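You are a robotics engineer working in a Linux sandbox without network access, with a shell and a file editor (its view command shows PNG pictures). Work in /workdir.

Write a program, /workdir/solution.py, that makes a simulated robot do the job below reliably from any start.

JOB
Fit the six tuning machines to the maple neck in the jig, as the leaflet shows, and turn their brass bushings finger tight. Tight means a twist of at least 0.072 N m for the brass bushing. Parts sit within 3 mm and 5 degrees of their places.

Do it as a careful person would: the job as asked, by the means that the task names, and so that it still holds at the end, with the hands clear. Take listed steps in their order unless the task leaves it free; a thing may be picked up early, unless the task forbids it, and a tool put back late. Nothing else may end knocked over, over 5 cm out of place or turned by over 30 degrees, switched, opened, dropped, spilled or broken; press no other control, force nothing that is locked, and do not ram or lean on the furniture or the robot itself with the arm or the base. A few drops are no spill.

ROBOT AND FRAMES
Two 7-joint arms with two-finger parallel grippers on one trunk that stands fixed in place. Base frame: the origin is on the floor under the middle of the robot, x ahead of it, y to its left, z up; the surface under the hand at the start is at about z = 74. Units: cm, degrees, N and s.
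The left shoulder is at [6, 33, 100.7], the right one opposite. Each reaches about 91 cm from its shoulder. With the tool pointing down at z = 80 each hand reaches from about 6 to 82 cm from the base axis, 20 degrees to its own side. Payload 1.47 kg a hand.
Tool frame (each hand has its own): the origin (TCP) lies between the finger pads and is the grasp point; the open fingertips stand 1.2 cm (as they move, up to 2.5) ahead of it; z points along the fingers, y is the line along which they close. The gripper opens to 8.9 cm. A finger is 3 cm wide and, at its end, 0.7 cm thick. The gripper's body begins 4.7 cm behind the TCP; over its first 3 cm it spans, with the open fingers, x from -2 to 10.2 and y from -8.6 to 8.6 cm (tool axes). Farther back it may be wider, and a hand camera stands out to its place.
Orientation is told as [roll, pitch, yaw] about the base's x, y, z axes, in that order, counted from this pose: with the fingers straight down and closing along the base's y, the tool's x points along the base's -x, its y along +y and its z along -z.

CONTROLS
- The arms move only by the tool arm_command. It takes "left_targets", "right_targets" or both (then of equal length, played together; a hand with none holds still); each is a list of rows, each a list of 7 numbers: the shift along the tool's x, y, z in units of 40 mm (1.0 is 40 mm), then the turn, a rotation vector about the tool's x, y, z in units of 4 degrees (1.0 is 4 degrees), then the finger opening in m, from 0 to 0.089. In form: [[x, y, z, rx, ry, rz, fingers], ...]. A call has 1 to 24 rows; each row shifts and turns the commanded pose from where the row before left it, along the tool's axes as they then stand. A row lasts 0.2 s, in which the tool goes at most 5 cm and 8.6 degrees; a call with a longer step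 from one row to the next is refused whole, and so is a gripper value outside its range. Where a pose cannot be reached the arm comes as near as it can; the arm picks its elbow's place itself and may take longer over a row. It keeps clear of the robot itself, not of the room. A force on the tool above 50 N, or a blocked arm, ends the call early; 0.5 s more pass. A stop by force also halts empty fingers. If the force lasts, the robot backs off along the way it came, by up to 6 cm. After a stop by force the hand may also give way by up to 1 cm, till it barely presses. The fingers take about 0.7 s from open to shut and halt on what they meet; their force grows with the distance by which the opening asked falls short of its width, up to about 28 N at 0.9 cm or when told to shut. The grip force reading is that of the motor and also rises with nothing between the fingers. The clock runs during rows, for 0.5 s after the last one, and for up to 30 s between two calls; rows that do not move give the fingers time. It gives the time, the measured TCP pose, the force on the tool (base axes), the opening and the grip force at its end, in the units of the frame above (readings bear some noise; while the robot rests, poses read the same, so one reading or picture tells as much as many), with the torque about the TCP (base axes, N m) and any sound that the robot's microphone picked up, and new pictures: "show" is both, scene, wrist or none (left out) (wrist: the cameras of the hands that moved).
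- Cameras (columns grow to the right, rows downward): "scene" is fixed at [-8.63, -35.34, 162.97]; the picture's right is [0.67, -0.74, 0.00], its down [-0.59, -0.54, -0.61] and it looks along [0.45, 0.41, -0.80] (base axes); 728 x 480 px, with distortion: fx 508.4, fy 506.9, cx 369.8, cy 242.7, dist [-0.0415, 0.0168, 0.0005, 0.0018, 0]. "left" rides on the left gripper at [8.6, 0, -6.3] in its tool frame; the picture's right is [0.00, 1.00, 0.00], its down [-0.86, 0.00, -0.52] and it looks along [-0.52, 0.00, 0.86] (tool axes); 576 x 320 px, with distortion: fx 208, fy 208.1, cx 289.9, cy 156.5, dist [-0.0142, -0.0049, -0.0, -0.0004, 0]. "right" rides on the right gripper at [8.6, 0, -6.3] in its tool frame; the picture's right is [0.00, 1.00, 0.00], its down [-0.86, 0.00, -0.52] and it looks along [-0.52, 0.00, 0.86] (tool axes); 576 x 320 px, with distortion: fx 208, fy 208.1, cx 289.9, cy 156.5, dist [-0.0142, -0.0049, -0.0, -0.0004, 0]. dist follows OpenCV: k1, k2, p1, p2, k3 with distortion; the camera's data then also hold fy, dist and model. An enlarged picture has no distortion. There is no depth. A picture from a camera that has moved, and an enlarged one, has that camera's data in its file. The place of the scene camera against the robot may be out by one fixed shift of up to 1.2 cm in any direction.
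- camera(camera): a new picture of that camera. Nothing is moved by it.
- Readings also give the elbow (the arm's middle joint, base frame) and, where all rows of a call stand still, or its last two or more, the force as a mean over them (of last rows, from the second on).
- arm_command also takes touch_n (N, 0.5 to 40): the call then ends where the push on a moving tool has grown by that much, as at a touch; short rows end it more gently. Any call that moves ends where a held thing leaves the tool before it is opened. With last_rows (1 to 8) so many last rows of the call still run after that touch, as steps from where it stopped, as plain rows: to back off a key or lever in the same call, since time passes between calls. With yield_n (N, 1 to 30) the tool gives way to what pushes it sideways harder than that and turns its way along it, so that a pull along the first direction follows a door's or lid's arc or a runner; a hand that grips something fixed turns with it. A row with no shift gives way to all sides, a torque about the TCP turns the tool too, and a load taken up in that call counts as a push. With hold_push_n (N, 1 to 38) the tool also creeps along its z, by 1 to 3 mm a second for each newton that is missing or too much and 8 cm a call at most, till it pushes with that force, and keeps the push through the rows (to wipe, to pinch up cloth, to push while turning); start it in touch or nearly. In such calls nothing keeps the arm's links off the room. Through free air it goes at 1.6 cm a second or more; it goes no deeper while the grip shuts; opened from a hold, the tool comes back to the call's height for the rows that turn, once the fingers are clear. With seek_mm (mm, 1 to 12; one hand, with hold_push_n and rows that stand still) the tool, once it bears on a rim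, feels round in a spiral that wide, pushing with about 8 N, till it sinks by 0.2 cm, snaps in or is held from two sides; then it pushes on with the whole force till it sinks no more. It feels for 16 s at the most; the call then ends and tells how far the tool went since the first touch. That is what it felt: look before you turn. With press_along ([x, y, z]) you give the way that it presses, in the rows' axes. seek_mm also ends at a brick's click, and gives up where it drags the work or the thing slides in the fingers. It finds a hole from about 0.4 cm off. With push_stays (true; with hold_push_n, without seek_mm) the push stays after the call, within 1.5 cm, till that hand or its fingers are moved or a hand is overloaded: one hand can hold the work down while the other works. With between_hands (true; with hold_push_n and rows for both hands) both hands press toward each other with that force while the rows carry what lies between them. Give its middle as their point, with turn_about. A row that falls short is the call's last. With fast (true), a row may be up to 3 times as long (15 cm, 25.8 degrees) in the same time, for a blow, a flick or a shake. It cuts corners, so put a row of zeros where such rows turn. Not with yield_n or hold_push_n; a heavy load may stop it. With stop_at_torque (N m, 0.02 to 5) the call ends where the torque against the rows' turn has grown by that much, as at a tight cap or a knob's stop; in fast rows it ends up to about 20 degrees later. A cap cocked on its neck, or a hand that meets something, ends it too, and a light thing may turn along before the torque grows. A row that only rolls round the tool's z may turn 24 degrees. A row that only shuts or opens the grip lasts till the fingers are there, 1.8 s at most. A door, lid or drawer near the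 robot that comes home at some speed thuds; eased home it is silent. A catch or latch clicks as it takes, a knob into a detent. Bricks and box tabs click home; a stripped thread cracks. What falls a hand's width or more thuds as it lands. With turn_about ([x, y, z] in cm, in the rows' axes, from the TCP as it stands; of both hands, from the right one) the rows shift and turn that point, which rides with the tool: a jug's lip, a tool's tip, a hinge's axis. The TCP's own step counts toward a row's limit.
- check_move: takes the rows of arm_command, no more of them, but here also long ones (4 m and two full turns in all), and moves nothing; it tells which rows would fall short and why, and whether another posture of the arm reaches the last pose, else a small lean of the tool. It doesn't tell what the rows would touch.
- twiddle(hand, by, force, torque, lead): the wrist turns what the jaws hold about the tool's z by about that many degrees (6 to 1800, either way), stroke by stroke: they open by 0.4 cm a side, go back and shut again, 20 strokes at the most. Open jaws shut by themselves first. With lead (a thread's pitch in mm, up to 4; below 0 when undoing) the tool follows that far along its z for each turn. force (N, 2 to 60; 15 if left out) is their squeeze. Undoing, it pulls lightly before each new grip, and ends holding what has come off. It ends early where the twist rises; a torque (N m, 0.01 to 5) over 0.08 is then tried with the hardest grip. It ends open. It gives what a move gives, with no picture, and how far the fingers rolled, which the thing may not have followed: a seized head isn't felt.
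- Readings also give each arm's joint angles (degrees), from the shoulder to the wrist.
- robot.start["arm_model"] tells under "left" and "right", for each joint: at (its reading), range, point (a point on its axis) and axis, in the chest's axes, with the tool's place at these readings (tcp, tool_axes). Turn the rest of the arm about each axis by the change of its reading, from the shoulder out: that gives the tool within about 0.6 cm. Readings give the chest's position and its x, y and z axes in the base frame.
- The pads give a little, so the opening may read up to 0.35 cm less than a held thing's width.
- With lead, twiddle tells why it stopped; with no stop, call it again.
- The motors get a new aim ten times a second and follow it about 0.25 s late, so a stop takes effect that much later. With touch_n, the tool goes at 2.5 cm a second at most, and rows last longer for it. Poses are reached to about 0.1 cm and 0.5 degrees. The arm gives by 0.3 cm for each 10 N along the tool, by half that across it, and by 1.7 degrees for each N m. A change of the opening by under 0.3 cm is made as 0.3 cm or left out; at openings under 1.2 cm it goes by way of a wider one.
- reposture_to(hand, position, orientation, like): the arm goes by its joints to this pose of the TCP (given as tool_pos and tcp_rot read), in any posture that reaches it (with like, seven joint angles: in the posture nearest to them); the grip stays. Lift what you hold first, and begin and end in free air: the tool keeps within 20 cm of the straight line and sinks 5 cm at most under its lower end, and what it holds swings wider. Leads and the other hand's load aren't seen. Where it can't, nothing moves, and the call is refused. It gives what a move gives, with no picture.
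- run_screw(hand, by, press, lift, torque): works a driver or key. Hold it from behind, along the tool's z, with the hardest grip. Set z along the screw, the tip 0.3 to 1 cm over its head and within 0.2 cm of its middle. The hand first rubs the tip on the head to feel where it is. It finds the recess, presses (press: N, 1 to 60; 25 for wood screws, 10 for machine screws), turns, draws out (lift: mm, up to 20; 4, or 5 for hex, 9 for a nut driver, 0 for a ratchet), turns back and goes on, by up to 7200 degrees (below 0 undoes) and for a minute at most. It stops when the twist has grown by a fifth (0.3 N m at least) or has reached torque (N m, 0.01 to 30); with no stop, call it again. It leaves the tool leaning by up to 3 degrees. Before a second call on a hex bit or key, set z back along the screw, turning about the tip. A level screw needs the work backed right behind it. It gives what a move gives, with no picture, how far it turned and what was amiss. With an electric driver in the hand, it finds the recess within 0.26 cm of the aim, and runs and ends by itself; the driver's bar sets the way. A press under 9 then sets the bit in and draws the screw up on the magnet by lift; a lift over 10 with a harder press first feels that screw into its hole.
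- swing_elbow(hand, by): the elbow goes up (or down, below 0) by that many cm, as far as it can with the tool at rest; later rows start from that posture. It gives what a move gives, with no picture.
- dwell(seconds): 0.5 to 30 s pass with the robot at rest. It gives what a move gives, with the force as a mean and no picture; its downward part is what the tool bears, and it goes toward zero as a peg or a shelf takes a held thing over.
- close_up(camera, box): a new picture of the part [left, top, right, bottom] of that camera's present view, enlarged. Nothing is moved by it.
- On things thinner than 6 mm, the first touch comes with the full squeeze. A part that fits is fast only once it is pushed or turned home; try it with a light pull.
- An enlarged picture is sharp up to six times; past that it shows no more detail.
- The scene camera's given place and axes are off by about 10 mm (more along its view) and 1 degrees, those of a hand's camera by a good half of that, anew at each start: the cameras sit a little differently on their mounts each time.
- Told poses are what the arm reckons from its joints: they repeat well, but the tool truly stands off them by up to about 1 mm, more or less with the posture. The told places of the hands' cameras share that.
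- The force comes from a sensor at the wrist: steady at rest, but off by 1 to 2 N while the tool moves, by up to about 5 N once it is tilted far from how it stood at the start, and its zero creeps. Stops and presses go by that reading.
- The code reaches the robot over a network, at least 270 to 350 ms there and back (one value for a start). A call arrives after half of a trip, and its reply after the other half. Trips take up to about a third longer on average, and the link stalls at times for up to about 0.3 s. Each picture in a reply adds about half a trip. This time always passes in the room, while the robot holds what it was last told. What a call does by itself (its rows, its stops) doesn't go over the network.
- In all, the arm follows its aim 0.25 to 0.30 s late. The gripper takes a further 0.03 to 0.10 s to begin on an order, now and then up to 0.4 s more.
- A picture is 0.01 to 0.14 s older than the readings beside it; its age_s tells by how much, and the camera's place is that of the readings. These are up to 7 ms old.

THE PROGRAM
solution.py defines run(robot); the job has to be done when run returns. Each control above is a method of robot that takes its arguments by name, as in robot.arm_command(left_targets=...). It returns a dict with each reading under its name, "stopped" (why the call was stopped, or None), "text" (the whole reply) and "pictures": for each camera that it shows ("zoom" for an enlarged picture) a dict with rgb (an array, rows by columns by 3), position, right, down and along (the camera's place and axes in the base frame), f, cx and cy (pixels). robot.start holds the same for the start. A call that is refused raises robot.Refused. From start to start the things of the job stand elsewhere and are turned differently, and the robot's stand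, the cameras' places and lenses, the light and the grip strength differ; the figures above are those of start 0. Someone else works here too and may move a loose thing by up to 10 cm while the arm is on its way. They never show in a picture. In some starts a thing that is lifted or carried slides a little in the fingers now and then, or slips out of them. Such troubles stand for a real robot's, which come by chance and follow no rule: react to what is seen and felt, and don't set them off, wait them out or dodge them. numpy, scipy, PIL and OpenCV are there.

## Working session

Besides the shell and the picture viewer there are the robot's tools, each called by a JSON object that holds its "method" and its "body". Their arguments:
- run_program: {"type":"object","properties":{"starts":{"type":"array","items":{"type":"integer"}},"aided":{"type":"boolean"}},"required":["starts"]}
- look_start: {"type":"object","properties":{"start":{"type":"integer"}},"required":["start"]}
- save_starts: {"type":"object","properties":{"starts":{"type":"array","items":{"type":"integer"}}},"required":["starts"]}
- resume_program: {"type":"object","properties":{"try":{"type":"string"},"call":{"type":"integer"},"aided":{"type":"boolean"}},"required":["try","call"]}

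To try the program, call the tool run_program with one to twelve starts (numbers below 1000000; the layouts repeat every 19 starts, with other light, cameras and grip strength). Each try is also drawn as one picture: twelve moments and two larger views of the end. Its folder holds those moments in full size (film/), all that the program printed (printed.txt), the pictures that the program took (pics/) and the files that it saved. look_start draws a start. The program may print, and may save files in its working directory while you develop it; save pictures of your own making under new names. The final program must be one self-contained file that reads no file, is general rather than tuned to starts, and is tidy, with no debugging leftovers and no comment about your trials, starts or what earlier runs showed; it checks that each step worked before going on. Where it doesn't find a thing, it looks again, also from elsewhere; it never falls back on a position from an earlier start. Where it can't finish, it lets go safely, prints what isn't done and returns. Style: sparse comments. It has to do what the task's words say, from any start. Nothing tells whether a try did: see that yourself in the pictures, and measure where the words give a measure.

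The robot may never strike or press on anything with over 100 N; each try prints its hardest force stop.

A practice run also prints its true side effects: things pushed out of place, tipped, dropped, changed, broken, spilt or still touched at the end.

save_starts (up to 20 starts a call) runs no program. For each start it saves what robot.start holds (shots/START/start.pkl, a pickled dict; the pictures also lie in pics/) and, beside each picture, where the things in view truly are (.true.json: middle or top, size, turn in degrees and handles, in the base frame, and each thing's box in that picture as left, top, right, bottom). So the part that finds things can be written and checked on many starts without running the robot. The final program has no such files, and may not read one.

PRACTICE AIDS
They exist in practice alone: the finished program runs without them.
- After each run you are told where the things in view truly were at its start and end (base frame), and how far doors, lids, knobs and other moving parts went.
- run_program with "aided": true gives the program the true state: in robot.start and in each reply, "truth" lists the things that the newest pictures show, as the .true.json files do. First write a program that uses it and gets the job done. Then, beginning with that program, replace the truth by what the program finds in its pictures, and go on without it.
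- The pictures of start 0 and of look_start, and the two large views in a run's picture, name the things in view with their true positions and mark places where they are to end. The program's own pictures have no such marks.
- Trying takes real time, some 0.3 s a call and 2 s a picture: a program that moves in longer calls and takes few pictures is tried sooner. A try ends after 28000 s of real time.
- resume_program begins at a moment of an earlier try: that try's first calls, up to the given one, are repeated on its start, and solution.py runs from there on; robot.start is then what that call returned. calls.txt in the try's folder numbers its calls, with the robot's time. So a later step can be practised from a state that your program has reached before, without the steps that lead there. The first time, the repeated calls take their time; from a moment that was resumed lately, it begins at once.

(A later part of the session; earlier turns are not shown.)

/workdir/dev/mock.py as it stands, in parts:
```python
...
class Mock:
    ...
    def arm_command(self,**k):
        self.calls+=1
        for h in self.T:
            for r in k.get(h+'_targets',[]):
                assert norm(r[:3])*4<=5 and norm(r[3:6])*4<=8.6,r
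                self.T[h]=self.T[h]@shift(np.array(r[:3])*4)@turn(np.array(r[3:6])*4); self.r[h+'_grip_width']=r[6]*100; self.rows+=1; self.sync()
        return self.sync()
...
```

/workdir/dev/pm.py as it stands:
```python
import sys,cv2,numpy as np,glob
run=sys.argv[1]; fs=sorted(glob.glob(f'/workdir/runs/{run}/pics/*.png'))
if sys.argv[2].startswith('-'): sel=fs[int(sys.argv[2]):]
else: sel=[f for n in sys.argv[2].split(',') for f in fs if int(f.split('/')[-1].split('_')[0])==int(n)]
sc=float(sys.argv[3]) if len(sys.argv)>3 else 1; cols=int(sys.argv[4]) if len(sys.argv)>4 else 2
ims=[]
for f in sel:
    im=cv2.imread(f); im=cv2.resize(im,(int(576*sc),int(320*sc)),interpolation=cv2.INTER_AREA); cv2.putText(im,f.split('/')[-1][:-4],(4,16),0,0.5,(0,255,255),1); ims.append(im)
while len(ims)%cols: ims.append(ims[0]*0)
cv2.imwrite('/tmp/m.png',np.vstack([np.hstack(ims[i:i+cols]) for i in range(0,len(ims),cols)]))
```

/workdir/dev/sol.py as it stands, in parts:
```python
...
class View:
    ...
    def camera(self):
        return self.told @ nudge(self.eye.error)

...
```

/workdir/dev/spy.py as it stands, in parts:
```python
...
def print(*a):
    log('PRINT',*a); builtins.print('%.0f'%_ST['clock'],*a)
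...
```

{"method": "resume_program", "body": {"try": "033_start309", "call": 625}}

```text
start 309: the program ran to its end; ended at 1321 s after 2 calls; force stops 0; side effects: none; picture: runs/036_start309/film.png
truly, at the start (base frame, cm): maple neck middle [33.4, 26.3, 75.4], turned -85.0 degrees; tuning machine middle [42.1, -14.8, 75.9], turned -48.0 degrees; tuning machine middle [35.1, -31.1, 75.9], turned 154.0 degrees; tuning machine middle [43.5, -31.1, 75.9], turned -98.0 degrees; tuning machine middle [60.9, -12.4, 75.9], turned 10.0 degrees; tuning machine middle [51.8, -13.0, 75.9], turned -68.0 degrees; tuning machine middle [44.1, -7.8, 75.9], turned 109.0 degrees; brass bushing middle [59.0, -25.8, 74.7], turned 73.0 degrees; brass bushing middle [38.7, -23.4, 74.7], turned 5.0 degrees; brass bushing middle [42.6, -19.8, 74.7], turned -178.0 degrees; brass bushing middle [30.3, -22.2, 74.7], turned 42.0 degrees; brass bushing middle [52.9, -5.9, 74.7], turned 167.0 degrees; brass bushing middle [30.3, -9.0, 75.7], turned 97.0 degrees; small peg board middle [33.7, -10.4, 74.9], turned -90.0 degrees; leaflet middle [68.9, 14.3, 87.3], turned -93.0 degrees
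truly, at the end (base frame, cm): maple neck middle [48.4, 24.4, 79.3], turned -90.0 degrees; tuning machine middle [52.0, -1.1, 79.0], turned -90.0 degrees; tuning machine middle [44.8, -0.6, 79.0], turned 88.0 degrees; tuning machine middle [44.8, 3.3, 79.0], turned 88.0 degrees; tuning machine middle [44.8, 7.1, 78.9], turned 88.0 degrees; tuning machine middle [52.0, 2.7, 78.9], turned -91.0 degrees; tuning machine middle [52.0, 6.5, 78.9], turned -91.0 degrees; brass bushing middle [46.3, -0.9, 79.6], turned 80.0 degrees; brass bushing middle [46.3, 6.8, 79.5], turned -3.0 degrees; brass bushing middle [50.5, -0.8, 79.6], turned 169.0 degrees; brass bushing middle [46.3, 3.0, 79.5], turned 31.0 degrees; brass bushing middle [50.5, 6.8, 79.5], turned 153.0 degrees; brass bushing middle [50.5, 3.0, 79.5], turned 62.0 degrees; small peg board middle [33.7, -10.4, 74.9], turned -90.0 degrees; leaflet middle [68.9, 14.3, 87.3], turned -93.0 degrees
clock 1320.0
stopped None
right_tool_pos [46.22, -0.74, 83.13]
right_tcp_rot [0.3, 0.0, -10.0]
right_grip_width 2.3
right_wrist_torque [-0.13, 0.0, -0.01]
right_ft_force [-0.3, 0.8, 0.4]
right_finger_force 0.1
text clock: 1320.0
left_tool_pos: [28.06, 45.05, 102.99]
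left_tcp_rot: [0.1, -0.1, -151.6]
left_ft_force: [-0.6, -0.1, 1.8]
left_wrist_torque: [-0.02, -0.11, 0.04]
left_grip_width: 6.98
left_finger_force: 0.1
left_joint angles: [-42.6, -46.8, 9.6, 144.0, 7.2, 82.6, -8.5]
left_elbow: [-6.52, 20.28, 124.5]
right_tool_pos: [46.22, -0.74, 83.13]
right_tcp_rot: [0.3, 0.0, -10.0]
right_ft_force: [-0.3, 0.8, 0.4]
right_wrist_torque: [-0.13, 0.0, -0.01]
right_grip_width: 2.3
right_finger_force: 0.1
right_joint angles: [5.0, 22.7, 35.8, 116.4, -18.1, 46.1, -118.7]
right_elbow: [20.91, -28.61, 126.1]
right joints allow a turn about the tool's z of: [310.0, -80.0]
chest position: [-0.0, 0.01, 100.7]
chest axes: [[1.0, 0.0, 0.0], [0.0, 1.0, 0.0], [0.0, 0.0, 1.0]]
```

```bash
cd /workdir; cat runs/033_start309/pics/680_zoom.json; cat runs/033_start309/pics/676_zoom.json
```

```text
{"position": [43.79, 7.49, 91.12], "right": [0.9594, 0.2818, -0.0001], "down": [0.2418, -0.8229, 0.5142], "along": [0.1448, -0.4933, -0.8577], "f": 934.2, "cx": 248.8, "cy": 29.1, "age_s": 0.019}{"position": [43.92, 7.65, 91.17], "right": [0.9595, 0.2819, 0.0004], "down": [0.2416, -0.8231, 0.514], "along": [0.1452, -0.493, -0.8578], "f": 1003.7, "cx": 250.9, "cy": 50.9, "age_s": 0.025}
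```

{"method": "resume_program", "body": {"try": "033_start309", "call": 615}}

```text
start 309: the program ran to its end; ended at 1308 s after 2 calls; force stops 0; side effects: tm bush is still touched; picture: runs/037_start309/film.png
truly, at the start (base frame, cm): maple neck middle [33.4, 26.3, 75.4], turned -85.0 degrees; tuning machine middle [42.1, -14.8, 75.9], turned -48.0 degrees; tuning machine middle [35.1, -31.1, 75.9], turned 154.0 degrees; tuning machine middle [43.5, -31.1, 75.9], turned -98.0 degrees; tuning machine middle [60.9, -12.4, 75.9], turned 10.0 degrees; tuning machine middle [51.8, -13.0, 75.9], turned -68.0 degrees; tuning machine middle [44.1, -7.8, 75.9], turned 109.0 degrees; brass bushing middle [59.0, -25.8, 74.7], turned 73.0 degrees; brass bushing middle [38.7, -23.4, 74.7], turned 5.0 degrees; brass bushing middle [42.6, -19.8, 74.7], turned -178.0 degrees; brass bushing middle [30.3, -22.2, 74.7], turned 42.0 degrees; brass bushing middle [52.9, -5.9, 74.7], turned 167.0 degrees; brass bushing middle [30.3, -9.0, 75.7], turned 97.0 degrees; small peg board middle [33.7, -10.4, 74.9], turned -90.0 degrees; leaflet middle [68.9, 14.3, 87.3], turned -93.0 degrees
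truly, at the end (base frame, cm): maple neck middle [48.5, 24.6, 79.0], turned -90.0 degrees; tuning machine middle [52.1, -0.9, 78.3], turned -90.0 degrees; tuning machine middle [44.9, -0.3, 78.3], turned 88.0 degrees; tuning machine middle [44.9, 3.5, 78.3], turned 88.0 degrees; tuning machine middle [44.9, 7.3, 78.3], turned 88.0 degrees; tuning machine middle [52.1, 2.9, 78.3], turned -91.0 degrees; tuning machine middle [52.1, 6.7, 78.3], turned -91.0 degrees; brass bushing middle [46.4, -0.6, 78.9], turned 80.0 degrees; brass bushing middle [46.4, 7.0, 78.9], turned -3.0 degrees; brass bushing middle [50.6, -0.6, 78.9], turned 169.0 degrees; brass bushing middle [46.4, 3.2, 78.9], turned 31.0 degrees; brass bushing middle [50.6, 7.0, 78.9], turned 153.0 degrees; brass bushing middle [50.6, 3.2, 78.9], turned 62.0 degrees; small peg board middle [33.7, -10.4, 74.9], turned -90.0 degrees; leaflet middle [68.9, 14.3, 87.3], turned -93.0 degrees
clock 1307.1
stopped None
right_tool_pos [46.33, -0.56, 81.79]
right_tcp_rot [0.2, 0.2, -73.2]
right_grip_width 1.25
right_wrist_torque [-0.08, 0.02, 0.13]
right_ft_force [1.3, 3.9, 0.5]
right_finger_force 27.9
text clock: 1307.1
left_tool_pos: [28.06, 45.06, 102.98]
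left_tcp_rot: [0.1, -0.1, -151.6]
left_ft_force: [-0.4, -0.2, 1.9]
left_mean force: [-0.47, 0.0, 1.79]
left_wrist_torque: [-0.01, -0.08, 0.05]
left_grip_width: 6.98
left_finger_force: 0.0
left_joint angles: [-42.6, -46.8, 9.6, 144.0, 7.2, 82.6, -8.5]
left_elbow: [-6.5, 20.3, 124.51]
right_tool_pos: [46.33, -0.56, 81.79]
right_tcp_rot: [0.2, 0.2, -73.2]
right_ft_force: [1.3, 3.9, 0.5]
right_mean force: [1.23, 3.62, 0.69]
right_wrist_torque: [-0.08, 0.02, 0.13]
right_grip_width: 1.25
right_finger_force: 27.9
right_joint angles: [15.7, 22.3, 24.3, 116.6, -13.0, 43.4, -58.9]
right_elbow: [20.4, -26.7, 126.0]
right joints allow a turn about the tool's z of: [250.0, -140.0]
chest position: [-0.0, 0.02, 100.7]
chest axes: [[1.0, 0.0, 0.0], [0.0, 1.0, -0.0001], [0.0, 0.0001, 1.0]]
```

```bash
cd /workdir; for r in 308 322 307; do echo == $r; awk '{print $1,$2,$4}' runs/033_start$r/calls.txt | awk '$1>190 && $1<420' | awk '{ if ($3!="arm_command") printf " %s:%s:%s ",$1,$2,substr($3,1,3); else printf "." }'; echo; ls runs/033_start$r/pics | grep png | tr '\n' ' ' | sed 's/_zoom.png//g'; echo; done
```

```text
== 308
. 192:373.6:clo . 194:377.0:clo . 196:380.7:clo . 198:386.4:clo ..... 204:397.1:clo .. 207:401.2:clo .... 212:408.7:clo . 214:415.0:clo . 216:423.5:rep . 218:428.3:clo . 220:433.0:clo . 222:435.7:clo . 224:439.0:cam ...... 231:454.6:clo  232:455.1:clo  233:455.7:clo . 235:457.6:clo  236:458.2:clo . 238:461.1:clo  239:461.6:clo ........... 251:492.6:clo .. 254:503.1:clo . 256:507.8:clo . 258:511.4:clo . 260:513.5:cam ...... 267:528.0:clo  268:528.5:clo  269:529.0:clo . 271:530.8:clo  272:531.3:clo . 274:535.1:clo  275:535.6:clo .... 280:546.7:clo .. 283:553.0:clo . 285:556.5:clo . 287:565.1:rep . 289:569.8:clo ..... 295:579.0:clo ..... 301:588.4:clo ...................................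 337:688.5:clo . 339:691.8:clo . 341:696.5:rep . 343:699.5:clo . 345:702.6:clo ..... 351:712.1:clo ..... 357:721.5:clo .................................. 392:818.2:clo . 394:821.4:clo . 396:825.1:clo . 398:828.3:clo ..... 404:837.1:clo ..... 410:847.2:clo .........
000_left.png 000_right.png 000_scene.png 010 012 015 018 023 026 034 041 043 046 049 051 056 063 067 069 074 077 079 081 084 086 089 091 096 098 101 103 105 107 110 112 116 118 123 130 133 139 141 143 145 153 157 162 164 167 169 175 179 184 186 189 191 197 201 206 208 210 213 219 222 228 230 232 234 241 244 249 252 256 258 260 263_left.png 270 271 272 274 275 277 278 292 295 297 299 301_left.png 309 310 311 313 314 316 317 323 326 328 332 339 345 384 386 390 392 399 405 442 444 446 448 455 461 500 502 504 506 512 519 556 559 561 563 569 575 613 615 617 621 627 633 671 
== 322
 191:390.0:clo ........ 200:404.5:clo . 202:407.9:clo . 204:411.4:clo . 206:414.6:clo ..... 212:425.8:clo .. 215:429.9:clo .... 220:437.3:clo . 222:439.6:clo . 224:445.7:rep . 226:450.4:clo . 228:454.9:clo . 230:457.6:clo . 232:463.4:cam ........ 241:492.2:clo  242:492.7:clo  243:493.2:clo . 245:495.1:clo  246:495.6:clo . 248:498.4:clo  249:498.9:clo ..... 255:510.8:rep . 257:515.4:rep ....... 265:543.7:rep . 267:548.2:rep . 269:552.9:clo . 271:558.8:rep .. 274:567.8:clo ... 278:580.2:clo . 280:584.9:clo . 282:588.4:clo . 284:594.2:cam ........ 293:621.5:clo  294:622.0:clo  295:622.5:clo . 297:624.6:clo  298:625.1:clo . 300:627.9:clo  301:628.4:clo .... 306:638.8:clo .. 309:646.0:clo . 311:648.4:clo . 313:656.2:clo ..... 319:668.4:clo ..... 325:683.0:rep . 327:686.3:clo .......................................................... 386:819.0:clo . 388:824.7:clo . 390:828.4:clo . 392:831.3:clo ......... 402:846.5:clo . 404:848.7:clo . 406:852.2:clo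 .. 409:860.2:clo . 411:864.1:clo . 413:867.8:clo . 415:871.2:clo . 417:875.6:clo . 419:879.7:clo 
000_left.png 000_right.png 000_scene.png 011 013 016 020 022 026 036 043 045 048 052 054 058 066 070 072 075 077 080 082 085 087 089 092 097 099 101 104 106 108 110 113 116 121 123 130 133 139 141 144 147 153 157 162 164 166 169 175 178 184 186 188 190 197 200 205 208 210 212 219 222 226 236 238 240 242 249 252 257 259 264 266 268 270_left.png 280 281 282 284 285 287 288 310 316 320 322 324 326_left.png 336 337 338 340 341 344 345 350 353 355 357 364 372 434 437 439 441 451 453 455 458 461 463 465 467 469 471 473 479 485 529 531 533 535 541 547 585 587 589 591 597 603 643 645 647 651 662 664 666 677 679 681 693 695 699 705 711 748 751 753 755 757 760 762 764 766 768 770 772 776 778 780 782 784 786 788 790 794 796 798 800 802 804 807 809 811 817 823 883 
== 307
..... 196:429.6:clo .. 199:433.9:clo .... 204:441.4:clo . 206:444.6:clo . 208:449.1:clo . 210:458.6:clo ......... 220:477.2:clo . 222:480.7:clo . 224:485.1:clo ...... 231:499.0:clo .. 234:503.2:clo .... 239:510.5:clo . 241:512.9:clo . 243:521.3:rep . 245:526.4:clo . 247:530.3:clo . 249:533.1:clo . 251:539.1:cam ........ 260:555.5:rep . 262:560.1:clo .. 265:569.8:clo . 267:573.7:clo . 269:577.7:clo . 271:583.8:cam ........ 280:611.0:clo  281:611.6:clo  282:612.3:clo . 284:614.3:clo  285:614.9:clo . 287:617.8:clo  288:618.5:clo .... 293:628.0:clo . 295:633.8:rep . 297:636.7:clo . 299:641.0:clo . 301:652.1:rep . 303:656.2:rep . 305:660.3:clo ..... 311:669.6:clo ..... 317:679.9:clo ...................................... 356:781.1:clo .. 359:791.8:clo . 361:795.3:clo . 363:798.6:clo ..... 369:808.2:clo ..... 375:818.2:clo ................................. 409:911.6:clo . 411:915.5:clo . 413:919.3:clo . 415:922.5:clo ....
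000_left.png 000_right.png 000_scene.png 011 013 016 020 023 025 036 043 045 048 051 053 056 065 069 071 074 076 079 081 083 086 088 090 093 100 103 109 111 114 116 123 126 132 134 139 142 151 153 155 158 161 164 177 179 182 188 191 197 199 201 203 210 213 218 221 225 227 234 237 242 244 246 249 259 261 264 271 274 279 282 286 288 290 293_left.png 304 308 310 312 314_left.png 324 325 326 328 329 331 332 337 342 344 350 356 363 404 408 410 412 418 424 460 462 464 466 473 479 521 523 525 527 533 539 578 580 582 584 594 597 599 605 611 649 651 653 658 664 670 707 
```

```bash
cd /workdir && python3 dev/pm.py 033_start308 270,274,277,278,309,316 1.25 2 && cp /tmp/m.png /tmp/m1.png && python3 dev/pm.py 033_start322 280,284,287,288,310,344 1.25 2 && cp /tmp/m.png /tmp/m2.png; sed -n 236,251p runs/033_start308/calls.txt | tr '\n' ' '; echo; sed -n 246,266p runs/033_start322/calls.txt | tr '\n' ' '
```

```text
236 458.2 s close_up 237 460.6 s arm_command 238 461.1 s close_up 239 461.6 s close_up 240 462.9 s arm_command 241 466.1 s arm_command 242 467.5 s arm_command 243 469.1 s arm_command 244 473.3 s arm_command 245 476.4 s arm_command 246 480.9 s arm_command 247 482.3 s arm_command 248 483.9 s arm_command 249 488.2 s arm_command 250 492.3 s arm_command 251 492.6 s close_up 
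246 495.6 s close_up 247 498.1 s arm_command 248 498.4 s close_up 249 498.9 s close_up 250 500.2 s arm_command 251 503.4 s arm_command 252 504.7 s arm_command 253 506.2 s arm_command 254 508.8 s arm_command 255 510.8 s reposture_to 256 513.3 s arm_command 257 515.4 s reposture_to 258 522.5 s arm_command 259 528.3 s arm_command 260 531.6 s arm_command 261 535.8 s arm_command 262 537.1 s arm_command 263 539.4 s arm_command 264 541.5 s arm_command 265 543.7 s reposture_to 266 546.2 s arm_command 
```

View /tmp/m1.png

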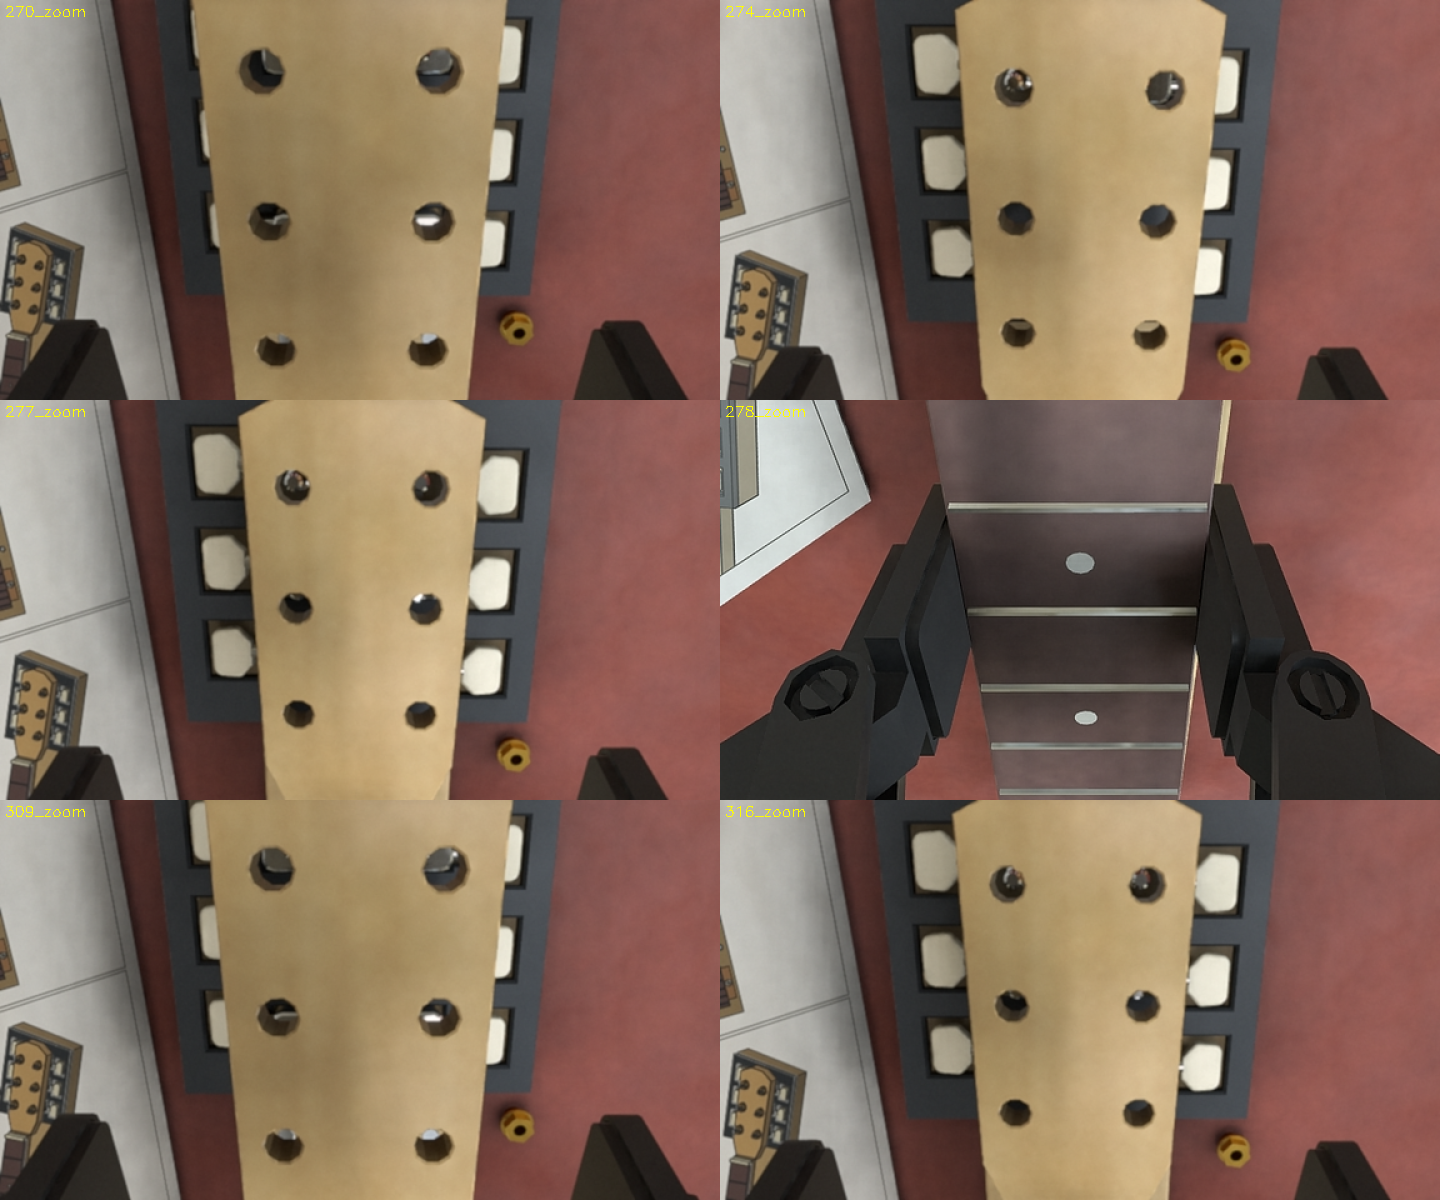

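View /tmp/m2.png

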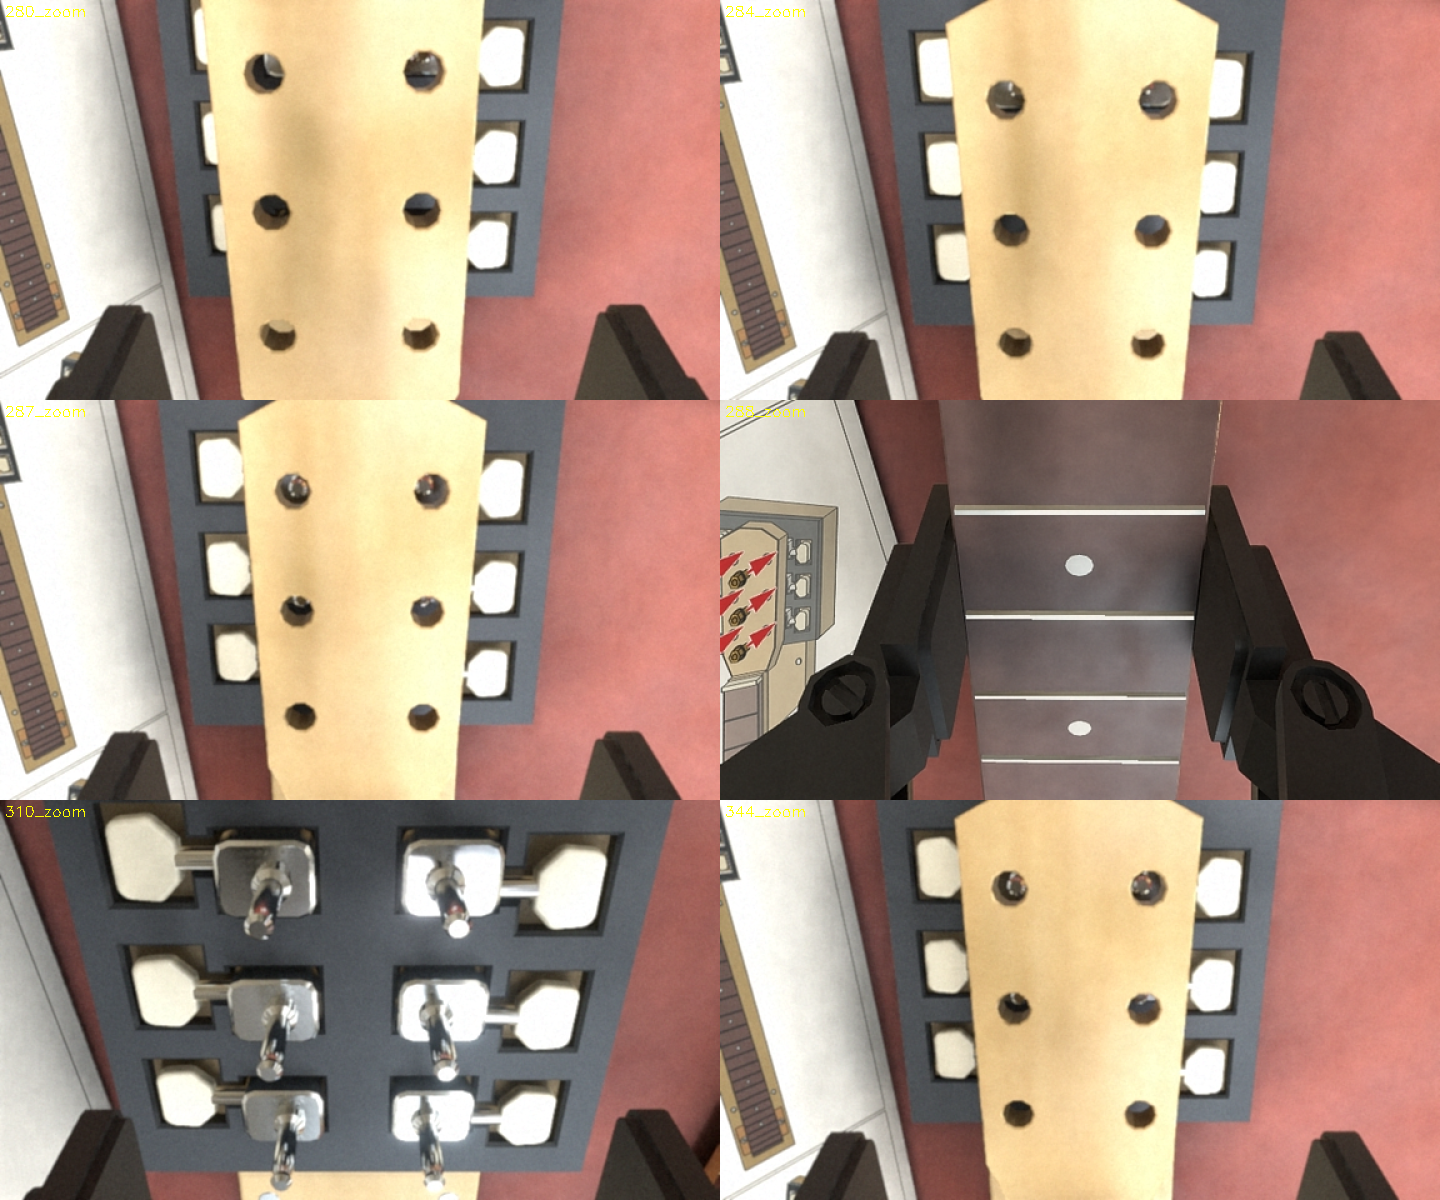

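```bash
cd /workdir && sed -n 272,280p runs/033_start308/calls.txt | tr '\n' ' '; cat > solution.py <<'EOF'
def run(robot):
    s=robot.start
    for k in ('clock','stopped','left_tool_pos','left_tcp_rot','left_grip_width','left_wrist_torque','left_ft_force','left_joint angles'): print(k,s.get(k))
    r=robot.close_up(camera='right',box=[180,60,400,182])
    for t in r.get('truth',[]):
        if t['name'][0] in 'mt': print({k:v for k,v in t.items() if k in('name','centre','yaw','tilt','foot_top_z')})
    robot.camera(camera='left'); robot.camera(camera='scene')
    for k in range(6):
        r=robot.arm_command(left_targets=[[0,0,0.05,0,0,0,0]]*2)
        print(r['left_tool_pos'],r['left_tcp_rot'],r['left_ft_force'],r['left_wrist_torque'])
        if abs(r['left_ft_force'][2])>20: break
EOF
```

```text
272 531.3 s close_up 273 534.7 s arm_command 274 535.1 s close_up 275 535.6 s close_up 276 536.9 s arm_command 277 542.0 s arm_command 278 543.7 s arm_command 279 546.4 s arm_command 280 546.7 s close_up 
```

{"method": "resume_program", "body": {"try": "033_start308", "call": 241, "aided": true}}

```text
start 308: the program ran to its end; ended at 476 s after 9 calls; force stops 0; side effects: tm neck is still touched; picture: runs/038_start308/film.png
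truly, at the start (base frame, cm): maple neck middle [41.9, 26.7, 75.4], turned -93.0 degrees; tuning machine middle [52.3, -21.2, 75.9], turned 176.0 degrees; tuning machine middle [51.8, -29.9, 75.9], turned -130.0 degrees; tuning machine middle [69.9, -27.7, 75.9], turned 68.0 degrees; tuning machine middle [42.1, -28.9, 75.9], turned 147.0 degrees; tuning machine middle [64.9, -17.1, 75.9], turned 86.0 degrees; tuning machine middle [52.3, -8.4, 75.9], turned 174.0 degrees; brass bushing middle [37.6, -14.9, 74.7], turned -112.0 degrees; brass bushing middle [58.2, -17.0, 74.7], turned 155.0 degrees; brass bushing middle [51.8, -13.7, 74.7], turned -123.0 degrees; brass bushing middle [50.9, 12.7, 74.7], turned 80.0 degrees; brass bushing middle [37.4, -6.5, 74.7], turned 40.0 degrees; brass bushing middle [72.1, -18.0, 74.7], turned -172.0 degrees; small peg board middle [43.5, -16.0, 74.9], turned -90.0 degrees
truly, at the end (base frame, cm): maple neck middle [58.6, 24.6, 79.0], turned -90.0 degrees; tuning machine middle [62.1, -0.8, 78.3], turned -90.0 degrees; tuning machine middle [54.9, 7.3, 78.3], turned 90.0 degrees; tuning machine middle [54.9, -0.3, 78.3], turned 90.0 degrees; tuning machine middle [54.9, 3.5, 78.3], turned 90.0 degrees; tuning machine middle [62.1, 3.0, 78.3], turned -90.0 degrees; tuning machine middle [62.1, 6.8, 78.3], turned -90.0 degrees; brass bushing middle [37.6, -14.9, 74.7], turned -112.0 degrees; brass bushing middle [58.2, -17.0, 74.7], turned 155.0 degrees; brass bushing middle [51.8, -13.7, 74.7], turned -123.0 degrees; brass bushing middle [50.9, 12.7, 74.7], turned 80.0 degrees; brass bushing middle [37.4, -6.5, 74.7], turned 40.0 degrees; brass bushing middle [72.1, -18.0, 74.7], turned -172.0 degrees; leaflet middle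 [77.6, 10.4, 87.3], turned -87.0 degrees; small peg board middle [43.5, -16.0, 74.9], turned -90.0 degrees
clock 466.1
stopped stopped in row 12 (left hand): the force on the tool changed by as much as was asked; the commanded pose now lies on the row's line, as far along as the tool got
left_tool_pos [58.55, 26.4, 81.85]
left_tcp_rot [0.3, 0.6, 89.8]
left_grip_width 4.75
left_wrist_torque [0.02, 0.0, -0.01]
left_ft_force [0.0, -0.2, -4.9]
left_joint angles [-6.1, 23.1, 13.9, 113.3, -6.8, 44.6, -78.6]
{'name': 'maple neck', 'centre': [58.6, 24.6, 80.3], 'yaw': -90.0, 'tilt': 2, 'foot_top_z': [78.1, 82.4]}
{'name': 'tuning machine', 'centre': [62.1, -0.8, 78.3], 'yaw': -90.0, 'tilt': 0, 'foot_top_z': [76.4, 80.3]}
{'name': 'tuning machine', 'centre': [54.9, 7.3, 78.3], 'yaw': 90.0, 'tilt': 0, 'foot_top_z': [76.4, 80.2]}
{'name': 'tuning machine', 'centre': [54.9, -0.3, 78.3], 'yaw': 90.0, 'tilt': 0, 'foot_top_z': [76.4, 80.2]}
{'name': 'tuning machine', 'centre': [54.9, 3.5, 78.3], 'yaw': 90.0, 'tilt': 0, 'foot_top_z': [76.4, 80.3]}
{'name': 'tuning machine', 'centre': [62.1, 3.0, 78.3], 'yaw': -90.0, 'tilt': 0, 'foot_top_z': [76.4, 80.2]}
{'name': 'tuning machine', 'centre': [62.1, 6.8, 78.3], 'yaw': -90.0, 'tilt': 0, 'foot_top_z': [76.4, 80.3]}
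[58.56, 26.39, 81.47] [0.3, 0.7, 89.8] [-0.2, -0.2, -4.3] [-0.03, 0.03, -0.01]
[58.57, 26.37, 81.09] [0.1, 0.7, 89.9] [-0.2, -0.1, -4.2] [-0.01, 0.0, 0.07]
[58.56, 26.39, 80.76] [0.1, 0.6, 89.9] [-0.1, 0.1, -4.2] [-0.12, 0.01, -0.07]
[58.56, 26.4, 80.54] [0.0, 0.5, 89.9] [-1.2, 0.3, -0.5] [-0.06, 0.0, 0.01]
[58.56, 26.4, 80.54] [0.0, 0.3, 89.9] [-5.3, 0.8, 7.3] [0.07, -0.13, 0.04]
[58.56, 26.39, 80.52] [0.0, 0.0, 89.9] [-8.8, 1.4, 14.9] [0.2, 0.26, 0.06]
```

{"method": "resume_program", "body": {"try": "033_start322", "call": 251, "aided": true}}

```text
start 322: the program ran to its end; ended at 513 s after 9 calls; force stops 0; side effects: tm neck is still touched; picture: runs/039_start322/film.png
truly, at the start (base frame, cm): maple neck middle [35.5, 22.3, 75.4], turned 81.0 degrees; tuning machine middle [48.2, -15.1, 75.9], turned -99.0 degrees; tuning machine middle [58.1, -33.4, 75.9], turned -23.0 degrees; tuning machine middle [65.9, -16.6, 75.9], turned -1.0 degrees; tuning machine middle [55.1, -25.5, 75.9], turned -177.0 degrees; tuning machine middle [48.9, -38.7, 75.9], turned -124.0 degrees; tuning machine middle [45.3, -28.5, 75.9], turned 40.0 degrees; brass bushing middle [39.2, -30.6, 74.7], turned 82.0 degrees; brass bushing middle [47.7, -22.7, 74.7], turned -176.0 degrees; brass bushing middle [40.2, -12.0, 74.7], turned -92.0 degrees; brass bushing middle [35.9, -25.6, 74.7], turned -25.0 degrees; brass bushing middle [32.3, -12.1, 75.7], turned 169.0 degrees; brass bushing middle [62.0, -17.5, 74.7], turned -117.0 degrees; leaflet middle [66.7, 11.0, 87.3], turned -85.0 degrees; small peg board middle [32.3, -15.2, 74.9], turned -103.0 degrees
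truly, at the end (base frame, cm): maple neck middle [48.6, 19.6, 79.0], turned -90.0 degrees; tuning machine middle [52.1, 1.8, 78.3], turned -90.0 degrees; tuning machine middle [44.9, -1.6, 78.3], turned 90.0 degrees; tuning machine middle [52.1, -2.0, 78.3], turned -89.0 degrees; tuning machine middle [52.1, -5.8, 78.3], turned -90.0 degrees; tuning machine middle [44.9, -5.4, 78.3], turned 90.0 degrees; tuning machine middle [44.9, 2.2, 78.3], turned 90.0 degrees; brass bushing middle [39.2, -30.6, 74.7], turned 82.0 degrees; brass bushing middle [47.7, -22.7, 74.7], turned -176.0 degrees; brass bushing middle [40.2, -12.0, 74.7], turned -92.0 degrees; brass bushing middle [35.9, -25.6, 74.7], turned -25.0 degrees; brass bushing middle [32.3, -12.1, 75.7], turned 169.0 degrees; brass bushing middle [62.0, -17.5, 74.7], turned -117.0 degrees; leaflet middle [66.7, 11.0, 87.3], turned -85.0 degrees; small peg board middle [32.3, -15.2, 74.9], turned -103.0 degrees
clock 503.4
stopped stopped in row 12 (left hand): the force on the tool changed by as much as was asked; the commanded pose now lies on the row's line, as far along as the tool got
left_tool_pos [48.63, 21.37, 82.05]
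left_tcp_rot [0.3, 3.7, 89.2]
left_grip_width 4.71
left_wrist_torque [0.04, 0.02, 0.23]
left_ft_force [-1.2, -0.4, -4.6]
left_joint angles [-23.3, 10.1, 37.2, 134.3, -4.0, 37.2, -74.2]
{'name': 'maple neck', 'centre': [48.6, 19.7, 80.3], 'yaw': -90.0, 'tilt': 3, 'foot_top_z': [77.5, 83.0]}
{'name': 'tuning machine', 'centre': [52.1, 1.8, 78.3], 'yaw': -90.0, 'tilt': 0, 'foot_top_z': [76.4, 80.2]}
{'name': 'tuning machine', 'centre': [44.9, -1.5, 78.3], 'yaw': 89.0, 'tilt': 0, 'foot_top_z': [76.4, 80.2]}
{'name': 'tuning machine', 'centre': [52.1, -2.0, 78.3], 'yaw': -89.0, 'tilt': 0, 'foot_top_z': [76.4, 80.2]}
{'name': 'tuning machine', 'centre': [52.1, -5.8, 78.3], 'yaw': -90.0, 'tilt': 1, 'foot_top_z': [76.4, 80.3]}
{'name': 'tuning machine', 'centre': [44.9, -5.3, 78.3], 'yaw': 90.0, 'tilt': 2, 'foot_top_z': [76.4, 80.3]}
{'name': 'tuning machine', 'centre': [44.9, 2.3, 78.3], 'yaw': 90.0, 'tilt': 0, 'foot_top_z': [76.4, 80.2]}
[48.64, 21.34, 82.01] [0.0, 3.7, 89.2] [-4.1, -0.1, 2.2] [0.07, -0.11, 0.34]
[48.61, 21.4, 81.27] [0.3, 4.0, 89.4] [-2.5, 0.2, -4.2] [-0.01, -0.08, 0.4]
[48.62, 21.37, 80.92] [0.3, 4.0, 89.4] [-3.8, 0.8, -3.4] [-0.18, -0.07, 0.36]
[48.63, 21.37, 80.62] [0.2, 3.9, 89.4] [-5.0, 1.2, -1.0] [-0.11, -0.09, 0.35]
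[48.62, 21.36, 80.59] [-0.1, 3.6, 89.3] [-9.7, 3.4, 8.5] [0.05, -0.14, 0.32]
[48.63, 21.35, 80.54] [0.3, 3.2, 89.3] [-12.7, 3.9, 17.7] [0.24, 0.15, 0.31]
```

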